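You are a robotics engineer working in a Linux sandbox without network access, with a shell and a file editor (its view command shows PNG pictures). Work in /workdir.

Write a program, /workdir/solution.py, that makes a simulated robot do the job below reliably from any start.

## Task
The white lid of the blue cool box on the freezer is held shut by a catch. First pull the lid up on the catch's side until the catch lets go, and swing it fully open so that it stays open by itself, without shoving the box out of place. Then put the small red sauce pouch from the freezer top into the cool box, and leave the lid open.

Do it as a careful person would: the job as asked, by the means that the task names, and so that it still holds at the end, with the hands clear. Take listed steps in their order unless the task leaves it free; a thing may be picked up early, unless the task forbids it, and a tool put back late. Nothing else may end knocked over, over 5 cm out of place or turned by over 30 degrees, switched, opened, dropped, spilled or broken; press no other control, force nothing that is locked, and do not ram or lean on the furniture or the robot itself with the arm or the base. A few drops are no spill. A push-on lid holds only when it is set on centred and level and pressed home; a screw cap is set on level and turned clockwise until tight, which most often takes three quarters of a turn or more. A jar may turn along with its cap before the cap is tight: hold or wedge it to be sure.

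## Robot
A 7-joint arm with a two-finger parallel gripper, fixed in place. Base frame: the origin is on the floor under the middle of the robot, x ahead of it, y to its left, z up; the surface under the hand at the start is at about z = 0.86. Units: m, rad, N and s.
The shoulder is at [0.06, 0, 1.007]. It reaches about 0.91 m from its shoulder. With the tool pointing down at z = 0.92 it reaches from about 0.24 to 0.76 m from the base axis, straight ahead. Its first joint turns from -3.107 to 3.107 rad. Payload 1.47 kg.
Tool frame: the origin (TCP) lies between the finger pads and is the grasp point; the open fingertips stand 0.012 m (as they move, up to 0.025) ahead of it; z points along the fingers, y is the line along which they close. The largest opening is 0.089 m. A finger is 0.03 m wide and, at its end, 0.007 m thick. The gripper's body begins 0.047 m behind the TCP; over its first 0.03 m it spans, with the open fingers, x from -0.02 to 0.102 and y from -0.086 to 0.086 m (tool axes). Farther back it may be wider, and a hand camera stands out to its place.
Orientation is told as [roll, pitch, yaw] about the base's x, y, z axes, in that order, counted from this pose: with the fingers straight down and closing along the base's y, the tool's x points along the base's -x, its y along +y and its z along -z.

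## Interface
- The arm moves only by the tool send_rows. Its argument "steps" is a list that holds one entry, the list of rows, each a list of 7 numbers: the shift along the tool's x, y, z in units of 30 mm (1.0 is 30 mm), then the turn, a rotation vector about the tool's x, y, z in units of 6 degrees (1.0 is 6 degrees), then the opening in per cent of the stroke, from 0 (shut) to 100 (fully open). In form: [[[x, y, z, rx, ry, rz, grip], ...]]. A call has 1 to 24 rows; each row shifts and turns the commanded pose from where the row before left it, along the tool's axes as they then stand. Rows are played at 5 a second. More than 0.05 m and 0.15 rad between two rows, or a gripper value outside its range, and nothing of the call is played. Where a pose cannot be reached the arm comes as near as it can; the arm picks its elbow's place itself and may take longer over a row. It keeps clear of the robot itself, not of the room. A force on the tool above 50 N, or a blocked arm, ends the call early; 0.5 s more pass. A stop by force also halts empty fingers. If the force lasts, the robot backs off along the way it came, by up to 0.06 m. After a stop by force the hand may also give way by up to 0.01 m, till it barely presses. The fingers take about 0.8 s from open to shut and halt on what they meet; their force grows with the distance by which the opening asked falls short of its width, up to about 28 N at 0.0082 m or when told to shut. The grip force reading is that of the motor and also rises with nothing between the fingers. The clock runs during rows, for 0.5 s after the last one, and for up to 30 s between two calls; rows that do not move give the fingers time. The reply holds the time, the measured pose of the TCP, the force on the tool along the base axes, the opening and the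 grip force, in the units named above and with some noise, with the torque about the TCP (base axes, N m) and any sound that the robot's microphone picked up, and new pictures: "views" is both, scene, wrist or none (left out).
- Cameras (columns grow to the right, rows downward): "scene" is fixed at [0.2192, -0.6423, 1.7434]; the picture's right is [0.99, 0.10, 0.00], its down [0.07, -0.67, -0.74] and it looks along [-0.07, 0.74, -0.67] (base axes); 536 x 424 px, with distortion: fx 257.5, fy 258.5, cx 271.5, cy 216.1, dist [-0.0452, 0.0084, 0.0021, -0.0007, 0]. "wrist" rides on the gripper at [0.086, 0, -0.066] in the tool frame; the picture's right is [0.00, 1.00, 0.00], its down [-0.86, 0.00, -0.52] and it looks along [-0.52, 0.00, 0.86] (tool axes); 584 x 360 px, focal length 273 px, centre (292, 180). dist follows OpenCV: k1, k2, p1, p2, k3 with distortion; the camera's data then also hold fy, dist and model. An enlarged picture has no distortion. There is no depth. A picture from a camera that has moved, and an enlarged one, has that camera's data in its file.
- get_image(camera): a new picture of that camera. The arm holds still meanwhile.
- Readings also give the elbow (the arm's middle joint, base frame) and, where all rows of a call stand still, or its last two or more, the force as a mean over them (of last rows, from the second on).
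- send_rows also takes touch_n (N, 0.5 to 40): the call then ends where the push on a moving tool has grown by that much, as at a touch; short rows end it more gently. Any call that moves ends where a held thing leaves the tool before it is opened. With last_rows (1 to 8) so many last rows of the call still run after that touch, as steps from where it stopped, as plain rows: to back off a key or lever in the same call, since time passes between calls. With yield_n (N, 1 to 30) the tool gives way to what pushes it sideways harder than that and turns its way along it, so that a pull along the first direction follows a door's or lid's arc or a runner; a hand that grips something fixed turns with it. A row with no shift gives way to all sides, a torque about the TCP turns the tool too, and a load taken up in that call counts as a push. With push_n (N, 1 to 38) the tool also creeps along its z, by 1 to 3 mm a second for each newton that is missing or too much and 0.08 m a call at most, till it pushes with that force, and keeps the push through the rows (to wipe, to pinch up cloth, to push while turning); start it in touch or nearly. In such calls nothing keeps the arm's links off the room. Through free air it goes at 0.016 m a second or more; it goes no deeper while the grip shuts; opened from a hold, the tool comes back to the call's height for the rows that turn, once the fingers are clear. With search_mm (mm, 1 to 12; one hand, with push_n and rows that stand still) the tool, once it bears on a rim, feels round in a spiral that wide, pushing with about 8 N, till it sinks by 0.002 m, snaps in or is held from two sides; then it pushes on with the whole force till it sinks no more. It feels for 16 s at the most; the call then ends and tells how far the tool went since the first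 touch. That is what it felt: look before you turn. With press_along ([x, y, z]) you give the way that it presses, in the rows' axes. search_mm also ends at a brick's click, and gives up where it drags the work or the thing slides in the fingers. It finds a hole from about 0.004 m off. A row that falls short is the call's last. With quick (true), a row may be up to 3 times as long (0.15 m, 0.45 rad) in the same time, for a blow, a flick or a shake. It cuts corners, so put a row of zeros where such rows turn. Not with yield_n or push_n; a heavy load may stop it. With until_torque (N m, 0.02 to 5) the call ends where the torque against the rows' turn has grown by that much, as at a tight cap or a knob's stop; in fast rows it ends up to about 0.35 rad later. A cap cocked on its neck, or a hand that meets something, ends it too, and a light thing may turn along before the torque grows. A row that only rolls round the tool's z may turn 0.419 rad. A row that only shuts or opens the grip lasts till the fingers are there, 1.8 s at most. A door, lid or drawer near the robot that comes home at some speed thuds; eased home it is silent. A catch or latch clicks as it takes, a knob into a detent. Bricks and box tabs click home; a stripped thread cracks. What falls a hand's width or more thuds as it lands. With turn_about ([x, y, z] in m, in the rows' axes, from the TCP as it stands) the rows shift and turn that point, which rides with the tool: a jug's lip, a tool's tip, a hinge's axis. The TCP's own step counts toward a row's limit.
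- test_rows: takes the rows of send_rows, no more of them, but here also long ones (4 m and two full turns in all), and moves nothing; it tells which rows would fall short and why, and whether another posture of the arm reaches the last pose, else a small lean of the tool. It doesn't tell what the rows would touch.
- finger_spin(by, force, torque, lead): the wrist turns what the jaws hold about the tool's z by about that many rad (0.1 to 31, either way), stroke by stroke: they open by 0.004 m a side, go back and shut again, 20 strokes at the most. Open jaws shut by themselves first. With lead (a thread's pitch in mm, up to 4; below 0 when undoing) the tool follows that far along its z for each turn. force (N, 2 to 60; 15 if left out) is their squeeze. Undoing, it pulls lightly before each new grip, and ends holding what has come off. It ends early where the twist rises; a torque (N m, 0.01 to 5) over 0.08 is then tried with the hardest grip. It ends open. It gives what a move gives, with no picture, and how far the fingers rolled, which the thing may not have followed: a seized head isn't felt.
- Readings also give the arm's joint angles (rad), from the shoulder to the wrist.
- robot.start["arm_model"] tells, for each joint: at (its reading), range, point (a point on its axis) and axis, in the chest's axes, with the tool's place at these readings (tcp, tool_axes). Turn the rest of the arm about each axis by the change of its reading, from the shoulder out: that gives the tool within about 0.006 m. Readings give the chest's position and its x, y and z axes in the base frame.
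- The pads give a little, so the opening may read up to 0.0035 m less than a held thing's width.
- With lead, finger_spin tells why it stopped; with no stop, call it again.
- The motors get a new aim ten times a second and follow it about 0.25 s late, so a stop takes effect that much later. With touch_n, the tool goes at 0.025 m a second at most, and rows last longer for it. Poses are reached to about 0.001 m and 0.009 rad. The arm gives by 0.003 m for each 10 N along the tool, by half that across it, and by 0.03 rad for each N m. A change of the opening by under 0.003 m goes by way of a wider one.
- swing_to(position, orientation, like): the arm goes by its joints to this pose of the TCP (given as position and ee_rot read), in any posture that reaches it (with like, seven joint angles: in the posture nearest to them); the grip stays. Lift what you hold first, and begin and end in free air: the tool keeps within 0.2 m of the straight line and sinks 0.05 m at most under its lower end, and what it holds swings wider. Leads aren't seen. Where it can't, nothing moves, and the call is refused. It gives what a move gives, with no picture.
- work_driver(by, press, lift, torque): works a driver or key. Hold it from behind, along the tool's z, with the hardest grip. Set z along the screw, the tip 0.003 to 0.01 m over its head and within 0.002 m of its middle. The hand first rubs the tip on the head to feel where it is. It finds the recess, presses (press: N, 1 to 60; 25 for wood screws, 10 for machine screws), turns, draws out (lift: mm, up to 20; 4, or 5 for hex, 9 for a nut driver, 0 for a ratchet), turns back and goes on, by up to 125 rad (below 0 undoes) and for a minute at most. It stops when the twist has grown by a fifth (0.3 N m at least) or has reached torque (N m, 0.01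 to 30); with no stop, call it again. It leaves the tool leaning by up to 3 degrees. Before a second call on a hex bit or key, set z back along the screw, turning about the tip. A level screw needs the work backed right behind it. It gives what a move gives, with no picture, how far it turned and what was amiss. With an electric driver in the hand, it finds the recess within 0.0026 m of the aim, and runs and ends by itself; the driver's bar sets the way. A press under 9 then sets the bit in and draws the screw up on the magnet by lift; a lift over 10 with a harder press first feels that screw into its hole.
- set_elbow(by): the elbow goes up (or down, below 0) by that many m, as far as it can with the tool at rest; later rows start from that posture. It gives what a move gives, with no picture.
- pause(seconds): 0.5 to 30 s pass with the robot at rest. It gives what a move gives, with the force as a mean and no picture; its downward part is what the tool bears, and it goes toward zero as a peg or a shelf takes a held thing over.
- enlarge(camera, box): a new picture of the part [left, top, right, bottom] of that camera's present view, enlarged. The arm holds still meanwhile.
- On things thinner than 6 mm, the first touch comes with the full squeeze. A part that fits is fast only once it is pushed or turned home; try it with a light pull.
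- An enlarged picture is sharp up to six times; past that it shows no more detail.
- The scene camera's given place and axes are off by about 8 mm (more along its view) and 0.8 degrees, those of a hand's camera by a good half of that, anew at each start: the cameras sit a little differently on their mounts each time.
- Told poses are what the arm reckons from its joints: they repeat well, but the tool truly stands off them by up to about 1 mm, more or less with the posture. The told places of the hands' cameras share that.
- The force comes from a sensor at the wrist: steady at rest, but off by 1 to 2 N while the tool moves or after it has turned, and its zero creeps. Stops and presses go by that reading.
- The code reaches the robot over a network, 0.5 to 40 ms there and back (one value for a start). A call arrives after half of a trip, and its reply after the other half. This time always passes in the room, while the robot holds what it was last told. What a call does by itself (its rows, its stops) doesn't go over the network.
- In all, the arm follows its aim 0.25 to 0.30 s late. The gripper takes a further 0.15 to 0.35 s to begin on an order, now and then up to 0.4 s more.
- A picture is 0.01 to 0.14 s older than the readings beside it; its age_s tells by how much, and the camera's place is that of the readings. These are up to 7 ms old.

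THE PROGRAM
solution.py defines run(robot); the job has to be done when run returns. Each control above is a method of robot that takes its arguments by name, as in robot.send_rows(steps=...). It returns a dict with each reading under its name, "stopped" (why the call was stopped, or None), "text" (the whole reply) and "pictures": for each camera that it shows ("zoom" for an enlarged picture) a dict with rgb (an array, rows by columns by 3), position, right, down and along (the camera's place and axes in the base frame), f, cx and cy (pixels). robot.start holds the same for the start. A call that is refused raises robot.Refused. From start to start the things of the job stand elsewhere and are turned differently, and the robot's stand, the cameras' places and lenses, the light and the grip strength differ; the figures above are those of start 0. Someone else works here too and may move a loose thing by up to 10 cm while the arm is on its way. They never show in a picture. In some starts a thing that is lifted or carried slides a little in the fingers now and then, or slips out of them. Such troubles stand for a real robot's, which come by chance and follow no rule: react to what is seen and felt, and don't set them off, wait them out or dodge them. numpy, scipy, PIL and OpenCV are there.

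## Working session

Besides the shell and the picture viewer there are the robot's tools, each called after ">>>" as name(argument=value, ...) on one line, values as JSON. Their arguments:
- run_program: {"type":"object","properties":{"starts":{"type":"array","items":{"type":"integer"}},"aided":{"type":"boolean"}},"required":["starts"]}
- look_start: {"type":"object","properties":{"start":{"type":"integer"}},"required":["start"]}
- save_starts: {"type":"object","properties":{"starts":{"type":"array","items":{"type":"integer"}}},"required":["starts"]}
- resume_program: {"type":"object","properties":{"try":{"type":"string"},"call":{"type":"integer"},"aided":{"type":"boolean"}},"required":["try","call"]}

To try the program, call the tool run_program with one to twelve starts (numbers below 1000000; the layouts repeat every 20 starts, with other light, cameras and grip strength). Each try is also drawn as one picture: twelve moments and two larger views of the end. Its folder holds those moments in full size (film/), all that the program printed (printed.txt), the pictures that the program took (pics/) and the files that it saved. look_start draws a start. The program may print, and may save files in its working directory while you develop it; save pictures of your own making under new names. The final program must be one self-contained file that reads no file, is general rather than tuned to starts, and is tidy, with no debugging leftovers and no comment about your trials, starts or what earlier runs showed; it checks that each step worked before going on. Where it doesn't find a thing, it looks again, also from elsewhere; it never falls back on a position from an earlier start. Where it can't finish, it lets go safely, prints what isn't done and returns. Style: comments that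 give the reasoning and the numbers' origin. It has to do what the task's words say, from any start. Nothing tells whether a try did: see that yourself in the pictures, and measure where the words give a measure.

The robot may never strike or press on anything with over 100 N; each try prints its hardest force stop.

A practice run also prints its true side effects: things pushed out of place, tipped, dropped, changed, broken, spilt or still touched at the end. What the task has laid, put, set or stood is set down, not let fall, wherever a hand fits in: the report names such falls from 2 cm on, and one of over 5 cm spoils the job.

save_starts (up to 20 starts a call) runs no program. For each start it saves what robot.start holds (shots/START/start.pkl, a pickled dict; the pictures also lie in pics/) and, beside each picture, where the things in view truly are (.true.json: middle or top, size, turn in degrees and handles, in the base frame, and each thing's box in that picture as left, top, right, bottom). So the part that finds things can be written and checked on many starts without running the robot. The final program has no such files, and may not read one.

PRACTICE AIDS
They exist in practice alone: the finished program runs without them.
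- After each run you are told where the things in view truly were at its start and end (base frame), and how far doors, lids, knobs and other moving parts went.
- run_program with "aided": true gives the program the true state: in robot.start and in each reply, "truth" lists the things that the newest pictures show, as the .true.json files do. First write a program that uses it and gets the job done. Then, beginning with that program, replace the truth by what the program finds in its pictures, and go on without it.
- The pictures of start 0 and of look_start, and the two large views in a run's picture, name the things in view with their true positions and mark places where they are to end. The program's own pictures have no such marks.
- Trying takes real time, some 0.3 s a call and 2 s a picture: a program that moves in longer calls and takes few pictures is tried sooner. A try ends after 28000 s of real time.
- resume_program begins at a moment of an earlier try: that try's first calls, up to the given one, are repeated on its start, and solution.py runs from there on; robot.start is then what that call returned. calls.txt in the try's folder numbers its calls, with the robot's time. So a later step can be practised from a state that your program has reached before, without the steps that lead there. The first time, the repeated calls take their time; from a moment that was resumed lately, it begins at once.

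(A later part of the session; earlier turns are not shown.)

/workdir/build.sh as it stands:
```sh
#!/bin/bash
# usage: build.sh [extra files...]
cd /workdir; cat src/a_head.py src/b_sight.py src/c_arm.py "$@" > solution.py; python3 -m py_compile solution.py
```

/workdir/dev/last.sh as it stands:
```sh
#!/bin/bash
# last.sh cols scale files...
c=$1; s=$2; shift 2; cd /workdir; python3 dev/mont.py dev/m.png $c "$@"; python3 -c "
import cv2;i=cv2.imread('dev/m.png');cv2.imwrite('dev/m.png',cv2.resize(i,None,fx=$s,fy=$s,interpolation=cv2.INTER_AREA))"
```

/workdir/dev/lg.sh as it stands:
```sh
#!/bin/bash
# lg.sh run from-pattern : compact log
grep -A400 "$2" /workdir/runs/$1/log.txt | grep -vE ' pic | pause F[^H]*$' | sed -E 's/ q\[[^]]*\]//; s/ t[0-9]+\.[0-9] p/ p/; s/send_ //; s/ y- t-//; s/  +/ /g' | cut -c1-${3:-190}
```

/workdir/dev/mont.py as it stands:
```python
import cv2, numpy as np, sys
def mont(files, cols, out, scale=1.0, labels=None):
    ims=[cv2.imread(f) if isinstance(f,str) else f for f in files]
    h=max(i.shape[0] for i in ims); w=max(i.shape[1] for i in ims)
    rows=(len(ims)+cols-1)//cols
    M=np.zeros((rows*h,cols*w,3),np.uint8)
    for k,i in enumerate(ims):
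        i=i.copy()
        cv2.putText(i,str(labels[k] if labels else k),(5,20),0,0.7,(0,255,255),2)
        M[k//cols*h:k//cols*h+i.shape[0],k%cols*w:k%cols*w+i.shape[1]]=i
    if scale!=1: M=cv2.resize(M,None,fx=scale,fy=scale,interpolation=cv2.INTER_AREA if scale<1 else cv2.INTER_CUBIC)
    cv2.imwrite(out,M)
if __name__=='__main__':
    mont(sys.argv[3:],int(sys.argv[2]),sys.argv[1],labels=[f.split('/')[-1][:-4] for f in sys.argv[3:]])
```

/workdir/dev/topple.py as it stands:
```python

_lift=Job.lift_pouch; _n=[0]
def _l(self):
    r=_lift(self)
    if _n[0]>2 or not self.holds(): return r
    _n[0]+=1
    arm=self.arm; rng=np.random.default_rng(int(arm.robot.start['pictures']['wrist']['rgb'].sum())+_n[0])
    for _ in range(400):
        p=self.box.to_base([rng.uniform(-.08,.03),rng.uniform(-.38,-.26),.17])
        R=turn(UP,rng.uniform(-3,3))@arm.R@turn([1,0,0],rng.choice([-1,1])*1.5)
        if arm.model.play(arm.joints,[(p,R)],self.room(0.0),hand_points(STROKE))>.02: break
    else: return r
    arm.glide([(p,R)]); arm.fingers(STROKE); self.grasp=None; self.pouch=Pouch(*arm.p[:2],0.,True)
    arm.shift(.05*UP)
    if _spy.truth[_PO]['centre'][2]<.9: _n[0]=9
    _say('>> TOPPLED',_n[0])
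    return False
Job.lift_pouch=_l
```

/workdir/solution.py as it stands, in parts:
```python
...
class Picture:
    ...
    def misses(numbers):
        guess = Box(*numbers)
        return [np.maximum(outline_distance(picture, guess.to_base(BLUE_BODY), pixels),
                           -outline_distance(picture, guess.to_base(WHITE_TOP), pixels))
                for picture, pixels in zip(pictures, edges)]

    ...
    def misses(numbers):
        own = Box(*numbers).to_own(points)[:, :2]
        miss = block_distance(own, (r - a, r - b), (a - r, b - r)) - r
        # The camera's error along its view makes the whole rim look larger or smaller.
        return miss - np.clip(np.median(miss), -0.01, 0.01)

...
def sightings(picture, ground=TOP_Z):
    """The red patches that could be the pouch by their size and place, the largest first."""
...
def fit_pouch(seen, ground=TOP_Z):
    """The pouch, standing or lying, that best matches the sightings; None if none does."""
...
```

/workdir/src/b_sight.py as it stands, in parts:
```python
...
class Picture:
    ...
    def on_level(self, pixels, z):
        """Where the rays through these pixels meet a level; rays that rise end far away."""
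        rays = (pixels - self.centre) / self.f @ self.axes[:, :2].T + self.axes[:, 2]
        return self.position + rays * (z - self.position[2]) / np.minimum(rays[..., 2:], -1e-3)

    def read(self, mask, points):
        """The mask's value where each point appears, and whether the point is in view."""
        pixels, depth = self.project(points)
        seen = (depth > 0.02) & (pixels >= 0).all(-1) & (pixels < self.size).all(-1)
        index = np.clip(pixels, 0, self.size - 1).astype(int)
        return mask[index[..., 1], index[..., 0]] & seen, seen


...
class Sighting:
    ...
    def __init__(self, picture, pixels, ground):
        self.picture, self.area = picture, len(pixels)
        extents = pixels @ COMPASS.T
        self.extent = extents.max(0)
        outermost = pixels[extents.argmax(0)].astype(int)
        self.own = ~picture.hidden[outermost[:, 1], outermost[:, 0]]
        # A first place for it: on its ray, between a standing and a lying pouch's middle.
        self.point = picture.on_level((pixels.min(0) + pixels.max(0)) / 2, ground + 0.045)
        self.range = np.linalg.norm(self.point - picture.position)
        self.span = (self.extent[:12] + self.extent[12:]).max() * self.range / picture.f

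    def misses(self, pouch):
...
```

>>> run_program(starts=[70,62,71], aided=true)

```text
start 70: the program ran to its end; ended at 257 s after 177 calls; force stops 0; side effects: none; picture: runs/018_start70/film.png
truly, at the start (base frame, m): cool box lid middle [0.456, 0.277, 1.187], turned to -0.0 degrees (shut 0.0, open 105.0); small chilli sauce pouch middle [0.474, -0.259, 0.92], turned -60.0 degrees; cool box middle [0.458, 0.278, 1.005], turned 0.0 degrees
truly, at the end (base frame, m): cool box lid middle [0.455, 0.475, 1.268], turned to 105.0 degrees (shut 0.0, open 105.0); small chilli sauce pouch middle [0.44, 0.258, 0.947]; cool box middle [0.458, 0.277, 1.005], turned 0.0 degrees
truly, parts that move: cool box lid turns from 0 (shut) to 105 (open) degrees: -0 at the start, -0 to 105 on the way, 105 at the end; cool box handle turns from -96 (shut) to 96 (open) degrees: -96 at the start, -96 to -96 on the way, -96 at the end; left carton flap turns from 0 (shut) to 190 (open) degrees: 234.1 at the start, 234.1 to 234.1 on the way, 234.1 at the end; front carton flap turns from 0 (shut) to 190 (open) degrees: 255.9 at the start, 255.9 to 255.9 on the way, 255.9 at the end; left freezer lid turns from 0 (shut) to 56 (open) degrees: -0 at the start, -0 to -0 on the way, -0 at the end

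start 62: the program ran to its end; ended at 363 s after 280 calls; force stops 0; side effects: none; picture: runs/018_start62/film.png
truly, at the start (base frame, m): cool box lid middle [0.518, -0.127, 1.187], turned to -0.0 degrees (shut 0.0, open 105.0); small chilli sauce pouch middle [0.3, -0.424, 0.92], turned 171.0 degrees; cool box middle [0.52, -0.127, 1.005], turned -45.0 degrees; cool box handle middle [0.613, -0.029, 1.085], turned to -96.0 degrees (shut -96.0, open 96.0)
truly, at the end (base frame, m): cool box lid middle [0.658, 0.014, 1.268], turned to 105.0 degrees (shut 0.0, open 105.0); small chilli sauce pouch middle [0.202, -0.407, 0.874]; cool box middle [0.519, -0.128, 1.005], turned -45.0 degrees
truly, parts that move: cool box lid turns from 0 (shut) to 105 (open) degrees: -0 at the start, -0 to 105 on the way, 105 at the end; cool box handle turns from -96 (shut) to 96 (open) degrees: -96 at the start, -96 to -96 on the way, -96 at the end; left carton flap turns from 0 (shut) to 190 (open) degrees: 234.1 at the start, 234.1 to 234.1 on the way, 234.1 at the end; left freezer lid turns from 0 (shut) to 56 (open) degrees: -0 at the start, -0 to -0 on the way, -0 at the end
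not done: the pouch is not in the box

start 71: the program ran to its end; ended at 386 s after 294 calls; force stops 0; side effects: none; picture: runs/018_start71/film.png
truly, at the start (base frame, m): cool box lid middle [0.506, 0.277, 1.187], turned to -0.0 degrees (shut 0.0, open 105.0); small chilli sauce pouch middle [0.378, -0.218, 0.92], turned 174.0 degrees; cool box middle [0.508, 0.278, 1.005], turned 0.0 degrees
truly, at the end (base frame, m): cool box lid middle [0.505, 0.475, 1.268], turned to 105.0 degrees (shut 0.0, open 105.0); small chilli sauce pouch middle [0.486, -0.05, 0.874]; cool box middle [0.508, 0.277, 1.005], turned 0.0 degrees
truly, parts that move: cool box lid turns from 0 (shut) to 105 (open) degrees: -0 at the start, -0 to 105 on the way, 105 at the end; cool box handle turns from -96 (shut) to 96 (open) degrees: -96 at the start, -96 to -96 on the way, -96 at the end; left freezer lid turns from 0 (shut) to 56 (open) degrees: -0 at the start, -0 to -0 on the way, -0 at the end
not done: the pouch is not in the box
```

```bash
cd /workdir; python3 dev/sum.py 018 | cut -c1-900; for s in 62 71; do echo == $s; dev/lg.sh 018_start$s 'TOPPLED 9' 150 | grep -v swing | head -48; done
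```

```text
018_start62 touch lift find take raise pouch=F find take raise set rest find take! find take! find take! find take! find take! find take! find take! find take! | #11 REFUSED it found no way there; nothing moved; #54 hand[-2, 0, 22]; #87 hand[-23, -1, 29]; #89 hand[-18, 0, 34]; #91 hand[-19, 1, 33]
018_start70 touch lift find take raise pouch=F find take raise pouch=F find take raise pouch=F find take raise set put pouch=T | #50 hand[1, 0, 21]; #85 hand[1, 2, 22]; #87 hand[1, -4, 23]; #121 hand[1, 2, 22]; #154 hand[7, 0, 20]; #159 hand[9, 1, 23]; #161 hand[9, 1, 22]
018_start71 touch lift find take raise pouch=F find take raise pouch=F find take raise set rest find take! find take! find take! find take! find take! find take! find take! | #10 REFUSED it found no way there; nothing moved; #52 hand[0, 0, 22]; #85 hand[-1, 0, 22]; #120 hand[-23, -1, 16]; #124 hand[-22, -3, 19]
== 62
>> TOPPLED 9
>> pouch_in_box (0.1s) False
>> stow_pouch (0.9s) False
 #64 p[ 0.509 -0.234 1.234] F[-0.5, -0.1, 0.4] gap 0.0888 pouch [0.293, -0.238, 0.873]
>> rim_shows (0.0s) True
>> fit_box (0.0s) [ 0.519 -0.126] 315.8 ERR [-0.1 1.7 0.8] share 1.00 n=1
>> box_is_there (0.0s) True
>> study_box (0.1s) 
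>> open_lid (0.1s) 
>> fit_pouch (0.1s) [ 0.292 -0.239] 177.6 err [-1. -1.] LYING miss [[-5, -2]]
 #71 p[ 0.218 -0.372 1.261] F[-1.3, -0.3, 0.3] gap 0.0888 pouch [0.293, -0.238, 0.873]
>> fit_pouch (0.1s) [ 0.294 -0.239] 176.0 err [ 1. -1.] LYING miss [[-6, -3]]
>> find_pouch (0.1s) None
 #78 p[ 0.29 -0.303 0.991] F[-0.7, 0.6, 0.9] gap 0.0888 pouch [0.293, -0.238, 0.873]
>> fit_pouch (0.1s) [ 0.294 -0.24 ] 176.4 err [ 1. -2.] LYING miss [[-6, -3], [-5, -3]]
 #81 p[ 0.29 -0.303 0.991] F[-0.4, 0.4, 0.8] gap 0.0888 pouch [0.293, -0.238, 0.873]
 #82 p[ 0.291 -0.283 0.936] F[0.2, 0.0, -0.2] gap 0.0888 pouch [0.293, -0.238, 0.873]
>> fit_pouch (0.1s) [ 0.293 -0.241] 177.2 err [ 0. -3.] LYING miss [[-6, -3], [-5, -3], [-6, -3]]
 #85 p[ 0.291 -0.283 0.937] F[-0.2, 0.2, -0.1] gap 0.0888 pouch [0.293, -0.238, 0.873]
 #86 p[ 0.292 -0.267 0.893] F[-0.3, -0.5, 0.0] gap 0.0888 pouch [0.293, -0.238, 0.873]
 #87 p[ 0.291 -0.268 0.896] F[-2.6, 1.1, 6.4] gap 0.0195 pouch [0.294, -0.237, 0.877] INHAND [-23. -1. 29.]
>> take_pouch (0.4s) True
 #88 p[ 0.292 -0.279 1.04 ] F[0.0, -0.2, -1.1] gap 0.0120 pouch [0.293, -0.249, 1.017] INHAND [-20. 0. 32.]
>> carry (0.0s) True
>> lift_pouch (0.0s) True
>> places_to_rest (0.0s) 
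 #89 p[ 0.222 -0.385 0.981] F[0.9, -0.7, -1.5] gap 0.0120 pouch [0.203, -0.407, 0.955] INHAND [-18. 0. 34.]
>> carry (0.0s) True
 #91 p[ 0.222 -0.385 0.905] F[1.2, -0.4, 0.1] gap 0.0115 pouch [0.203, -0.407, 0.881] INHAND [-19. 1. 33.] STOP stopped in row 17: the force on the to
 #93 p[ 0.222 -0.385 0.905] F[0.2, -0.4, -0.1] gap 0.0888 pouch [0.202, -0.407, 0.874]
 #95 p[ 0.23 -0.374 0.943] F[0.2, 0.1, -0.2] gap 0.0888 pouch [0.202, -0.407, 0.874]
>> set_down (0.0s) None
 #97 p[ 0.244 -0.357 0.986] F[0.1, 0.3, 0.1] gap 0.0888 pouch [0.202, -0.407, 0.874]
>> rest_pouch (0.4s) None
>> stow_pouch (0.9s) False
 #98 p[ 0.244 -0.357 0.986] F[0.4, -0.4, 0.0] gap 0.0888 pouch [0.202, -0.407, 0.874]
>> rim_shows (0.0s) True
>> fit_box (0.0s) [ 0.519 -0.126] 315.8 ERR [0. 2. 0.8] share 1.00 n=1
>> box_is_there (0.0s) True
>> study_box (0.1s) 
>> open_lid (0.1s) 
 #104 p[ 0.219 -0.372 1.261] F[-1.2, -0.6, -0.2] gap 0.0888 pouch [0.202, -0.407, 0.874]
>> fit_pouch (0.1s) [ 0.204 -0.408] 319.5 err [ 2. -1.] LYING miss [[-4, -2]]
>> find_pouch (0.1s) None
 #112 p[ 0.159 -0.461 0.969] F[-1.5, 0.6, 0.2] gap 0.0888 pouch [0.202, -0.407, 0.874]
>> fit_pouch (0.1s) [ 0.203 -0.409] -40.7 err [ 1. -2.] LYING miss [[-5, -2], [-6, -2]]
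 #115 p[ 0.159 -0.461 0.969] F[-1.3, 0.4, 0.2] gap 0.0888 pouch [0.202, -0.407, 0.874]
 #116 p[ 0.184 -0.431 0.927] F[-0.2, -0.2, 0.4] gap 0.0888 pouch [0.202, -0.407, 0.874]
== 71
>> TOPPLED 9
>> pouch_in_box (0.1s) False
>> stow_pouch (0.7s) False
 #95 p[0.563 0.311 1.245] F[-0.5, 0.0, -0.4] gap 0.0884 pouch [0.466, 0.09, 0.873]
>> rim_shows (0.0s) True
>> fit_box (0.0s) [0.511 0.279] 0.4 ERR [2.9 2.4 0.4] share 1.00 n=1
>> box_is_there (0.0s) True
>> study_box (0.1s) 
>> open_lid (0.1s) 
>> fit_pouch (0.1s) [0.467 0.093] 182.3 err [1. 3.] LYING miss [[-5, -2]]
 #102 p[ 0.469 -0.109 1.262] F[-1.7, 0.0, 0.3] gap 0.0884 pouch [0.466, 0.09, 0.873]
>> fit_pouch (0.1s) [0.466 0.085] 182.0 err [-0. -5.] LYING miss [[-4, -2]]
>> find_pouch (0.1s) None
 #111 p[0.466 0.065 0.994] F[-0.3, -0.2, -0.2] gap 0.0884 pouch [0.466, 0.09, 0.873]
>> fit_pouch (0.1s) [0.464 0.086] 182.3 err [-2. -4.] LYING miss [[-4, -2], [-4, -1]]
 #114 p[0.466 0.065 0.994] F[-0.2, -0.2, -0.3] gap 0.0884 pouch [0.466, 0.09, 0.873]
 #115 p[0.465 0.067 0.936] F[0.0, 0.1, -0.1] gap 0.0884 pouch [0.466, 0.09, 0.873]
>> fit_pouch (0.1s) [0.464 0.086] 182.6 err [-2. -4.] LYING miss [[-4, -2], [-4, -1], [-3, -1]]
 #118 p[0.465 0.067 0.936] F[-0.2, 0.2, 0.1] gap 0.0884 pouch [0.466, 0.09, 0.873]
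 #119 p[0.464 0.066 0.889] F[-0.1, -0.1, 0.1] gap 0.0884 pouch [0.466, 0.09, 0.873]
 #120 p[0.465 0.067 0.891] F[-1.0, 0.4, 4.9] gap 0.0272 pouch [0.465, 0.09, 0.875] INHAND [-23. -1. 16.]
>> take_pouch (0.3s) True
 #121 p[0.464 0.018 1.04 ] F[0.2, 0.0, -1.8] gap 0.0235 pouch [0.464, 0.04, 1.021] INHAND [-22. -2. 19.]
>> carry (0.0s) True
>> lift_pouch (0.0s) True
>> places_to_rest (0.0s) 
 #122 p[ 0.463 -0.056 0.977] F[-0.5, -0.4, -1.8] gap 0.0231 pouch [0.485, -0.053, 0.958] INHAND [-23. -2. 19.]
>> carry (0.0s) True
 #124 p[ 0.463 -0.056 0.898] F[-0.1, 0.1, 0.0] gap 0.0235 pouch [0.485, -0.054, 0.879] INHAND [-22. -3. 19.] STOP stopped in row 18: the force on the 
 #126 p[ 0.463 -0.057 0.897] F[-0.1, 0.0, -0.1] gap 0.0887 pouch [0.486, -0.05, 0.874]
 #128 p[ 0.463 -0.056 0.938] F[-0.2, -0.1, -0.1] gap 0.0887 pouch [0.486, -0.05, 0.874]
>> set_down (0.0s) None
 #130 p[ 0.462 -0.057 0.988] F[-0.3, -0.2, -0.2] gap 0.0887 pouch [0.486, -0.05, 0.874]
>> rest_pouch (0.1s) None
>> stow_pouch (0.6s) False
 #131 p[ 0.462 -0.056 0.988] F[-0.3, -0.2, -0.1] gap 0.0887 pouch [0.486, -0.05, 0.874]
>> rim_shows (0.0s) True
>> fit_box (0.0s) [0.51 0.28] 0.3 ERR [2.5 2.8 0.3] share 1.00 n=1
>> box_is_there (0.0s) True
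>> study_box (0.1s) 
>> open_lid (0.1s) 
>> fit_pouch (0.1s) NONE n=1
>> fit_pouch (0.1s) [ 0.451 -0.082] 115.0 err [-35. -32.] miss [[-5, 0]]
 #141 p[ 0.469 -0.108 1.262] F[-0.6, 0.6, 0.5] gap 0.0887 pouch [0.486, -0.05, 0.874]
>> fit_pouch (0.1s) [ 0.488 -0.053] 101.5 err [ 2. -3.] LYING miss [[-3, 0]]
>> find_pouch (0.1s) None
 #149 p[ 0.557 -0.039 0.968] F[1.5, 0.6, 0.6] gap 0.0887 pouch [0.486, -0.05, 0.874]
>> fit_pouch (0.1s) [ 0.486 -0.051] 102.8 err [ 0. -1.] LYING miss [[-5, 0], [-2, 1]]
```

```bash
cd /workdir && for s in 62 71; do echo == $s; dev/lg.sh 018_start$s 'rest_pouch' 150 | grep -vE 'swing|rim_shows|fit_box|box_is|study|open_lid|stow' | head -34; done; ls runs/018_start62/pics | grep png | sed -n 12,24p | tr '\n' ' '; ls runs/018_start71/pics | grep png | sed -n 18,28p | tr '\n' ' '
```

```text
== 62
>> rest_pouch (0.4s) None
 #98 p[ 0.244 -0.357 0.986] F[0.4, -0.4, 0.0] gap 0.0888 pouch [0.202, -0.407, 0.874]
 #104 p[ 0.219 -0.372 1.261] F[-1.2, -0.6, -0.2] gap 0.0888 pouch [0.202, -0.407, 0.874]
>> fit_pouch (0.1s) [ 0.204 -0.408] 319.5 err [ 2. -1.] LYING miss [[-4, -2]]
>> find_pouch (0.1s) None
 #112 p[ 0.159 -0.461 0.969] F[-1.5, 0.6, 0.2] gap 0.0888 pouch [0.202, -0.407, 0.874]
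>> fit_pouch (0.1s) [ 0.203 -0.409] -40.7 err [ 1. -2.] LYING miss [[-5, -2], [-6, -2]]
 #115 p[ 0.159 -0.461 0.969] F[-1.3, 0.4, 0.2] gap 0.0888 pouch [0.202, -0.407, 0.874]
 #116 p[ 0.184 -0.431 0.927] F[-0.2, -0.2, 0.4] gap 0.0888 pouch [0.202, -0.407, 0.874]
 #119 p[ 0.157 -0.462 0.968] F[0.2, 0.0, 0.2] gap 0.0888 pouch [0.202, -0.407, 0.874]
>> take_pouch (0.2s) False
 #120 p[ 0.157 -0.461 0.968] F[0.2, -0.2, 0.3] gap 0.0888 pouch [0.202, -0.407, 0.874]
 #127 p[ 0.218 -0.372 1.261] F[0.0, -1.4, -1.1] gap 0.0888 pouch [0.202, -0.407, 0.874]
>> fit_pouch (0.1s) [ 0.203 -0.408] -40.3 err [ 1. -1.] LYING miss [[-4, -2]]
>> find_pouch (0.1s) None
 #134 p[ 0.157 -0.462 0.969] F[0.1, 0.3, 0.0] gap 0.0888 pouch [0.202, -0.407, 0.874]
>> fit_pouch (0.1s) [ 0.202 -0.409] -40.7 err [ 0. -2.] LYING miss [[-5, -2], [-5, -2]]
 #137 p[ 0.158 -0.462 0.969] F[-0.3, 0.2, -0.1] gap 0.0888 pouch [0.202, -0.407, 0.874]
 #138 p[ 0.182 -0.431 0.926] F[0.6, -0.3, -0.2] gap 0.0888 pouch [0.202, -0.407, 0.874]
 #141 p[ 0.156 -0.462 0.968] F[0.3, 0.0, 0.2] gap 0.0888 pouch [0.202, -0.407, 0.874]
>> take_pouch (0.2s) False
 #142 p[ 0.156 -0.462 0.968] F[0.4, 0.2, -0.1] gap 0.0888 pouch [0.202, -0.407, 0.874]
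 #149 p[ 0.218 -0.372 1.261] F[0.5, -1.7, -0.6] gap 0.0888 pouch [0.202, -0.407, 0.874]
>> fit_pouch (0.1s) [ 0.203 -0.408] -40.7 err [ 1. -1.] LYING miss [[-4, -2]]
>> find_pouch (0.1s) None
 #156 p[ 0.157 -0.461 0.968] F[0.2, -0.1, -0.1] gap 0.0888 pouch [0.202, -0.407, 0.874]
>> fit_pouch (0.1s) [ 0.202 -0.409] 319.1 err [ 0. -2.] LYING miss [[-5, -2], [-6, -2]]
 #159 p[ 0.157 -0.461 0.968] F[0.2, -0.3, 0.0] gap 0.0888 pouch [0.202, -0.407, 0.874]
 #160 p[ 0.183 -0.431 0.926] F[0.0, 0.0, 0.1] gap 0.0888 pouch [0.202, -0.407, 0.874]
 #163 p[ 0.156 -0.462 0.968] F[-0.5, 0.4, 0.0] gap 0.0888 pouch [0.202, -0.407, 0.874]
>> take_pouch (0.2s) False
 #164 p[ 0.157 -0.462 0.968] F[-0.4, 0.1, 0.1] gap 0.0888 pouch [0.202, -0.407, 0.874]
 #171 p[ 0.218 -0.372 1.261] F[-0.1, -1.3, -0.5] gap 0.0888 pouch [0.202, -0.407, 0.874]
>> fit_pouch (0.1s) [ 0.203 -0.408] 319.4 err [ 1. -1.] LYING miss [[-4, -2]]
== 71
>> rest_pouch (0.1s) None
 #131 p[ 0.462 -0.056 0.988] F[-0.3, -0.2, -0.1] gap 0.0887 pouch [0.486, -0.05, 0.874]
>> fit_pouch (0.1s) NONE n=1
>> fit_pouch (0.1s) [ 0.451 -0.082] 115.0 err [-35. -32.] miss [[-5, 0]]
 #141 p[ 0.469 -0.108 1.262] F[-0.6, 0.6, 0.5] gap 0.0887 pouch [0.486, -0.05, 0.874]
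>> fit_pouch (0.1s) [ 0.488 -0.053] 101.5 err [ 2. -3.] LYING miss [[-3, 0]]
>> find_pouch (0.1s) None
 #149 p[ 0.557 -0.039 0.968] F[1.5, 0.6, 0.6] gap 0.0887 pouch [0.486, -0.05, 0.874]
>> fit_pouch (0.1s) [ 0.486 -0.051] 102.8 err [ 0. -1.] LYING miss [[-5, 0], [-2, 1]]
 #152 p[ 0.557 -0.039 0.968] F[1.4, 0.6, 0.2] gap 0.0887 pouch [0.486, -0.05, 0.874]
 #153 p[ 0.515 -0.045 0.926] F[0.0, 0.1, -0.1] gap 0.0887 pouch [0.486, -0.05, 0.874]
 #156 p[ 0.554 -0.035 0.969] F[0.2, -0.2, 0.1] gap 0.0887 pouch [0.486, -0.05, 0.874]
>> take_pouch (0.2s) False
 #157 p[ 0.554 -0.035 0.969] F[-0.1, -0.2, 0.0] gap 0.0887 pouch [0.486, -0.05, 0.874]
>> fit_pouch (0.1s) NONE n=1
>> fit_pouch (0.1s) [ 0.451 -0.081] 115.1 err [-35. -31.] miss [[-5, 0]]
 #163 p[ 0.469 -0.108 1.261] F[-2.2, -0.3, 0.2] gap 0.0887 pouch [0.486, -0.05, 0.874]
>> fit_pouch (0.1s) [ 0.488 -0.053] 101.7 err [ 2. -3.] LYING miss [[-3, 0]]
>> find_pouch (0.1s) None
 #171 p[ 0.557 -0.039 0.969] F[0.0, -0.1, 0.0] gap 0.0887 pouch [0.486, -0.05, 0.874]
>> fit_pouch (0.1s) [ 0.486 -0.051] 102.8 err [ 0. -1.] LYING miss [[-6, 0], [-2, 1]]
 #174 p[ 0.557 -0.039 0.969] F[-0.1, -0.2, 0.0] gap 0.0887 pouch [0.486, -0.05, 0.874]
 #175 p[ 0.515 -0.045 0.926] F[0.2, 0.2, 0.0] gap 0.0887 pouch [0.486, -0.05, 0.874]
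 #178 p[ 0.554 -0.036 0.968] F[0.1, 0.1, 0.1] gap 0.0887 pouch [0.486, -0.05, 0.874]
>> take_pouch (0.2s) False
 #179 p[ 0.554 -0.036 0.968] F[0.0, 0.2, 0.1] gap 0.0887 pouch [0.486, -0.05, 0.874]
>> fit_pouch (0.1s) [ 0.486 -0.043] 286.3 err [0. 7.] LYING miss [[-1, 0]]
 #185 p[ 0.469 -0.109 1.261] F[-2.1, 0.2, 0.6] gap 0.0887 pouch [0.486, -0.05, 0.874]
>> fit_pouch (0.1s) [ 0.489 -0.052] 101.5 err [ 3. -2.] LYING miss [[-3, 0]]
>> find_pouch (0.1s) None
 #193 p[ 0.557 -0.037 0.968] F[0.1, 0.1, 0.1] gap 0.0887 pouch [0.486, -0.05, 0.874]
>> fit_pouch (0.1s) [ 0.487 -0.051] 102.5 err [ 1. -1.] LYING miss [[-4, 0], [-2, 1]]
 #196 p[ 0.557 -0.037 0.968] F[-0.1, 0.2, 0.3] gap 0.0887 pouch [0.486, -0.05, 0.874]
 #197 p[ 0.516 -0.044 0.927] F[0.3, -0.1, -0.3] gap 0.0887 pouch [0.486, -0.05, 0.874]
087_wrist.png 094_wrist.png 099_wrist.png 104_wrist.png 127_wrist.png 134_wrist.png 139_wrist.png 144_wrist.png 153_wrist.png 159_wrist.png 164_wrist.png 168_wrist.png 177_wrist.png 132_wrist.png 138_wrist.png 142_wrist.png 168_wrist.png 175_wrist.png 180_wrist.png 185_wrist.png 193_wrist.png 199_wrist.png 205_wrist.png 209_wrist.png 
```

```bash
cd /workdir && dev/last.sh 3 0.8 runs/018_start62/pics/{134,139,144}_wrist.png runs/018_start71/pics/{175,180,185}_wrist.png
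```

```text
(no output)
```

View /workdir/dev/m.png

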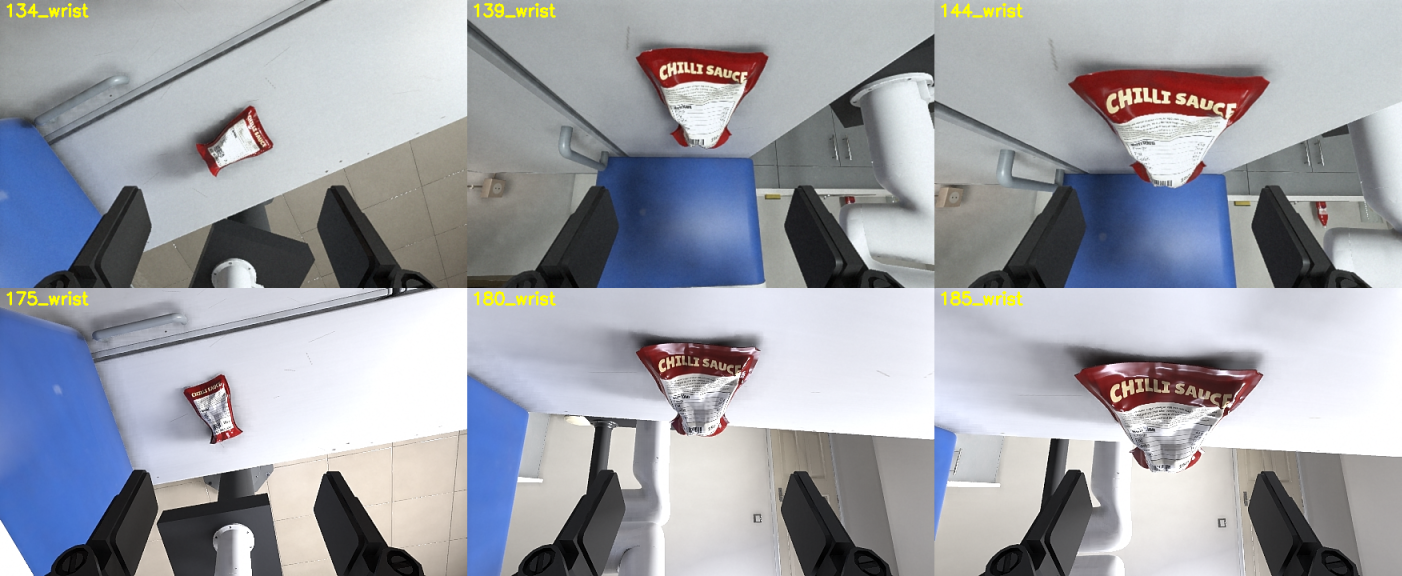

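```bash
cd /workdir && python3 - <<'E'
s=open('src/b_sight.py').read()
a='''        # A first place for it: on its ray, between a standing and a lying pouch's middle.
        self.point = picture.on_level((pixels.min(0) + pixels.max(0)) / 2, ground + 0.045)
'''
b='''        # A first place for it: on its ray, between a standing and a lying pouch's middle.
        # The camera comes lower than 0.1 m only for a lying one.
        height = 0.045 if picture.position[2] > ground + 0.1 else 0.015
        self.point = picture.on_level((pixels.min(0) + pixels.max(0)) / 2, ground + height)
'''
assert a in s
open('src/b_sight.py','w').write(s.replace(a,b))
E
./build.sh src/d_job.py && cat > dev/t14.py <<'E'
import sys,json,cv2,numpy as np
sys.path.insert(0,'/workdir')
from solution import *
def load(f):
    d=json.load(open(f.replace('.png','.json'))); d['rgb']=cv2.imread(f)[...,::-1]; return d
d=load('runs/018_start62/pics/144_wrist.png'); print({k:v for k,v in d.items() if k!='rgb'})
E
python3 dev/t14.py; grep -n "def load" -A12 dev/t11.py dev/*.py | head -30
```

```text
{'position': [0.1132, -0.5133, 0.914], 'right': [-0.7608, 0.6491, -0.0038], 'down': [0.1609, 0.1944, 0.9677], 'along': [0.6287, 0.7355, -0.2522], 'f': 272.7, 'cx': 292.0, 'cy': 180.0, 'age_s': 0.026}
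dev/t11.py:4:def load(f):
dev/t11.py-5-    d=json.load(open(f[:-4]+'.json')); d['rgb']=cv2.imread(f)[...,::-1]; return Picture(d)
dev/t11.py-6-def truebox(run):
dev/t11.py-7-    m=re.findall(r'>> fit_box \S+ \[(.*?)\] (\S+) ERR \[(.*?)\]',open(run+'/log.txt').read())[-1]
dev/t11.py-8-    e=np.array(m[2].split(),float); return Box(*(np.array(m[0].split(),float)-e[:2]/1000),np.radians(float(m[1])-e[2]))
dev/t11.py-9-if __name__=='__main__':
dev/t11.py-10-  rng=np.random.default_rng(0)
dev/t11.py-11-  for run in sorted(glob.glob('runs/011_*')+glob.glob('runs/013_*')):
dev/t11.py-12-    f=sorted(glob.glob(run+'/pics/*wrist.png'))[-1 if '011' in run else -2]; P=load(f); b=truebox(run)
dev/t11.py-13-    o=fit_rim(P,b); ok=0;none=0
dev/t11.py-14-    for k in range(20):
dev/t11.py-15-        a=rng.uniform(0,7); g=Box(*(b.numbers+[.1*np.cos(a),.1*np.sin(a),rng.uniform(-.3,.3)]))
dev/t11.py-16-        r=fit_rim(P,g); none+=r is None; ok+=r is not None and np.abs(r.to_base(WHITE_TOP)-b.to_base(WHITE_TOP)).max()<.015
--
dev/geo.py:3:def load(f):
dev/geo.py-4-    c=json.load(open(f.replace('.png','.json')))
dev/geo.py-5-    for k in ('position','right','down','along'): c[k]=np.array(c[k])
dev/geo.py-6-    c['rgb']=cv2.imread(f)[:,:,::-1].copy(); return c
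dev/geo.py-7-def ray(c,u,v):
dev/geo.py-8-    d=c['along']+c['right']*(u-c['cx'])/c['f']+c['down']*(v-c['cy'])/c.get('fy',c['f']); return d/np.linalg.norm(d)
dev/geo.py-9-def tri(obs):
dev/geo.py-10-    A=np.zeros((3,3));b=np.zeros(3)
dev/geo.py-11-    for c,u,v in obs:
dev/geo.py-12-        d=ray(c,u,v);M=np.eye(3)-np.outer(d,d);A+=M;b+=M@c['position']
dev/geo.py-13-    p=np.linalg.solve(A,b)
dev/geo.py-14-    return p,[round(float(np.linalg.norm(np.cross(ray(c,u,v),p-c['position']))),4) for c,u,v in obs]
dev/geo.py-15-def crop(f,box,s):
--
dev/t11.py:4:def load(f):
dev/t11.py-5-    d=json.load(open(f[:-4]+'.json')); d['rgb']=cv2.imread(f)[...,::-1]; return Picture(d)
```

```bash
cd /workdir && cat > dev/t14.py <<'E'
import sys,json,cv2,numpy as np
sys.path.insert(0,'/workdir'); sys.path.insert(0,'/workdir/dev')
from solution import *
from t11 import load
for run,ns in (('018_start62',(134,139,144)),('018_start71',(175,180,185))):
    seen=[]
    for n in ns:
        f=sightings(load('runs/%s/pics/%03d_wrist.png'%(run,n))); print(n,[(s.area,s.point.round(3).tolist(),round(s.span,3)) for s in f])
        seen+=f[:1]; p=fit_pouch(seen); print('  ',p and (p.numbers.round(3),p.lying,[(s.misses(p).min().round(),s.misses(p).mean().round()) for s in seen]))
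E
python3 dev/t14.py; ./build.sh src/d_job.py dev/wrap.py dev/topple.py
```

```text
134 [(2116, [0.208, -0.42, 0.905], np.float64(0.127))]
   (array([ 0.2, -0.4,  5.6]), True, [(np.float64(-4.0), np.float64(-2.0))])
139 [(6725, [0.192, -0.42, 0.875], np.float64(0.11))]
   (array([ 0.2, -0.4, -0.7]), True, [(np.float64(-5.0), np.float64(-2.0)), (np.float64(-6.0), np.float64(-2.0))])
144 [(11111, [0.166, -0.451, 0.875], np.float64(0.083)), (341, [0.338, -0.309, 0.875], np.float64(0.037)), (246, [0.281, -0.257, 0.875], np.float64(0.037))]
   (array([ 0.2, -0.4, -0.7]), True, [(np.float64(-5.0), np.float64(-2.0)), (np.float64(-5.0), np.float64(-2.0)), (np.float64(-7.0), np.float64(3.0))])
175 [(1652, [0.496, -0.054, 0.905], np.float64(0.126))]
   (array([ 0.5, -0.1,  1.8]), True, [(np.float64(-3.0), np.float64(0.0))])
180 [(5311, [0.499, -0.047, 0.875], np.float64(0.102))]
   (array([ 0.5, -0.1,  1.8]), True, [(np.float64(-5.0), np.float64(-0.0)), (np.float64(-2.0), np.float64(1.0))])
185 [(9170, [0.541, -0.039, 0.875], np.float64(0.078)), (287, [0.343, -0.047, 0.875], np.float64(0.03))]
   (array([ 0.5, -0.1,  1.8]), True, [(np.float64(-5.0), np.float64(-0.0)), (np.float64(-2.0), np.float64(1.0)), (np.float64(-3.0), np.float64(5.0))])
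```

>>> run_program(starts=[62,71,70,74], aided=true)

```text
start 62: the program ran to its end; ended at 606 s after 415 calls; force stops 0; side effects: small chilli sauce pouch was let fall 3 cm into its place; picture: runs/019_start62/film.png
truly, at the start (base frame, m): cool box lid middle [0.518, -0.127, 1.187], turned to -0.0 degrees (shut 0.0, open 105.0); small chilli sauce pouch middle [0.3, -0.424, 0.92], turned 171.0 degrees; cool box middle [0.52, -0.127, 1.005], turned -45.0 degrees; cool box handle middle [0.613, -0.029, 1.085], turned to -96.0 degrees (shut -96.0, open 96.0)
truly, at the end (base frame, m): cool box lid middle [0.658, 0.014, 1.268], turned to 105.0 degrees (shut 0.0, open 105.0); small chilli sauce pouch middle [0.155, -0.443, 0.874]; cool box middle [0.519, -0.128, 1.005], turned -45.0 degrees
truly, parts that move: cool box lid turns from 0 (shut) to 105 (open) degrees: -0 at the start, -0 to 105 on the way, 105 at the end; cool box handle turns from -96 (shut) to 96 (open) degrees: -96 at the start, -96 to -96 on the way, -96 at the end; left carton flap turns from 0 (shut) to 190 (open) degrees: 234.1 at the start, 234.1 to 234.1 on the way, 234.1 at the end; left freezer lid turns from 0 (shut) to 56 (open) degrees: -0 at the start, -0 to -0 on the way, -0 at the end; left chest thermostat dial turns from 0 (shut) to 180 (open) degrees: 90 at the start, 90 to 90 on the way, 90 at the end
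not done: the pouch is not in the box

start 71: the program ran to its end; ended at 545 s after 366 calls; force stops 0; side effects: small chilli sauce pouch was let fall 4 cm into its place; picture: runs/019_start71/film.png
truly, at the start (base frame, m): cool box lid middle [0.506, 0.277, 1.187], turned to -0.0 degrees (shut 0.0, open 105.0); small chilli sauce pouch middle [0.378, -0.218, 0.92], turned 174.0 degrees; cool box middle [0.508, 0.278, 1.005], turned 0.0 degrees
truly, at the end (base frame, m): cool box lid middle [0.505, 0.475, 1.268], turned to 105.0 degrees (shut 0.0, open 105.0); small chilli sauce pouch middle [0.544, -0.105, 0.877]; cool box middle [0.508, 0.277, 1.005], turned 0.0 degrees
truly, parts that move: cool box lid turns from 0 (shut) to 105 (open) degrees: -0 at the start, -0 to 105 on the way, 105 at the end; cool box handle turns from -96 (shut) to 96 (open) degrees: -96 at the start, -96 to -96 on the way, -96 at the end; left freezer lid turns from 0 (shut) to 56 (open) degrees: -0 at the start, -0 to -0 on the way, -0 at the end; left carton flap turns from 0 (shut) to 190 (open) degrees: 234.1 at the start, 234.1 to 234.1 on the way, 234.1 at the end; left chest thermostat dial turns from 0 (shut) to 180 (open) degrees: 90 at the start, 90 to 90 on the way, 90 at the end; front carton flap turns from 0 (shut) to 190 (open) degrees: 255.9 at the start, 255.9 to 255.9 on the way, 255.9 at the end; right carton flap turns from 0 (shut) to 190 (open) degrees: 238.1 at the start, 238.1 to 238.1 on the way, 238.1 at the end
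not done: the pouch is not in the box

start 70: the program ran to its end; ended at 529 s after 361 calls; force stops 0; side effects: chilli pouch was dropped, not set down; small chilli sauce pouch was let fall 7 cm into its place; picture: runs/019_start70/film.png
truly, at the start (base frame, m): cool box lid middle [0.456, 0.277, 1.187], turned to -0.0 degrees (shut 0.0, open 105.0); small chilli sauce pouch middle [0.474, -0.259, 0.92], turned -60.0 degrees; cool box middle [0.458, 0.278, 1.005], turned 0.0 degrees
truly, at the end (base frame, m): cool box lid middle [0.455, 0.475, 1.268], turned to 105.0 degrees (shut 0.0, open 105.0); small chilli sauce pouch middle [0.481, -0.077, 0.877]; cool box middle [0.458, 0.277, 1.005], turned 0.0 degrees
truly, parts that move: cool box lid turns from 0 (shut) to 105 (open) degrees: -0 at the start, -0 to 105 on the way, 105 at the end; cool box handle turns from -96 (shut) to 96 (open) degrees: -96 at the start, -96 to -96 on the way, -96 at the end; left carton flap turns from 0 (shut) to 190 (open) degrees: 234.1 at the start, 234.1 to 234.1 on the way, 234.1 at the end; front carton flap turns from 0 (shut) to 190 (open) degrees: 255.9 at the start, 255.9 to 255.9 on the way, 255.9 at the end; left freezer lid turns from 0 (shut) to 56 (open) degrees: -0 at the start, -0 to -0 on the way, -0 at the end
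not done: the pouch is not in the box

start 74: the program ran to its end; ended at 199 s after 141 calls; force stops 0; side effects: none; picture: runs/019_start74/film.png
truly, at the start (base frame, m): cool box lid middle [0.506, 0.277, 1.187], turned to -0.0 degrees (shut 0.0, open 105.0); small chilli sauce pouch middle [0.582, -0.164, 0.92], turned -127.0 degrees; cool box middle [0.508, 0.278, 1.005], turned 0.0 degrees
truly, at the end (base frame, m): cool box lid middle [0.505, 0.475, 1.268], turned to 105.0 degrees (shut 0.0, open 105.0); small chilli sauce pouch middle [0.481, -0.142, 0.919]; cool box middle [0.508, 0.277, 1.005], turned 0.0 degrees
truly, parts that move: cool box lid turns from 0 (shut) to 105 (open) degrees: -0 at the start, -0 to 105 on the way, 105 at the end; cool box handle turns from -96 (shut) to 96 (open) degrees: -96 at the start, -96 to -96 on the way, -96 at the end; left carton flap turns from 0 (shut) to 190 (open) degrees: 234.1 at the start, 234.1 to 234.1 on the way, 234.1 at the end; left freezer lid turns from 0 (shut) to 56 (open) degrees: -0 at the start, -0 to -0 on the way, -0 at the end
not done: the pouch was not found
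```

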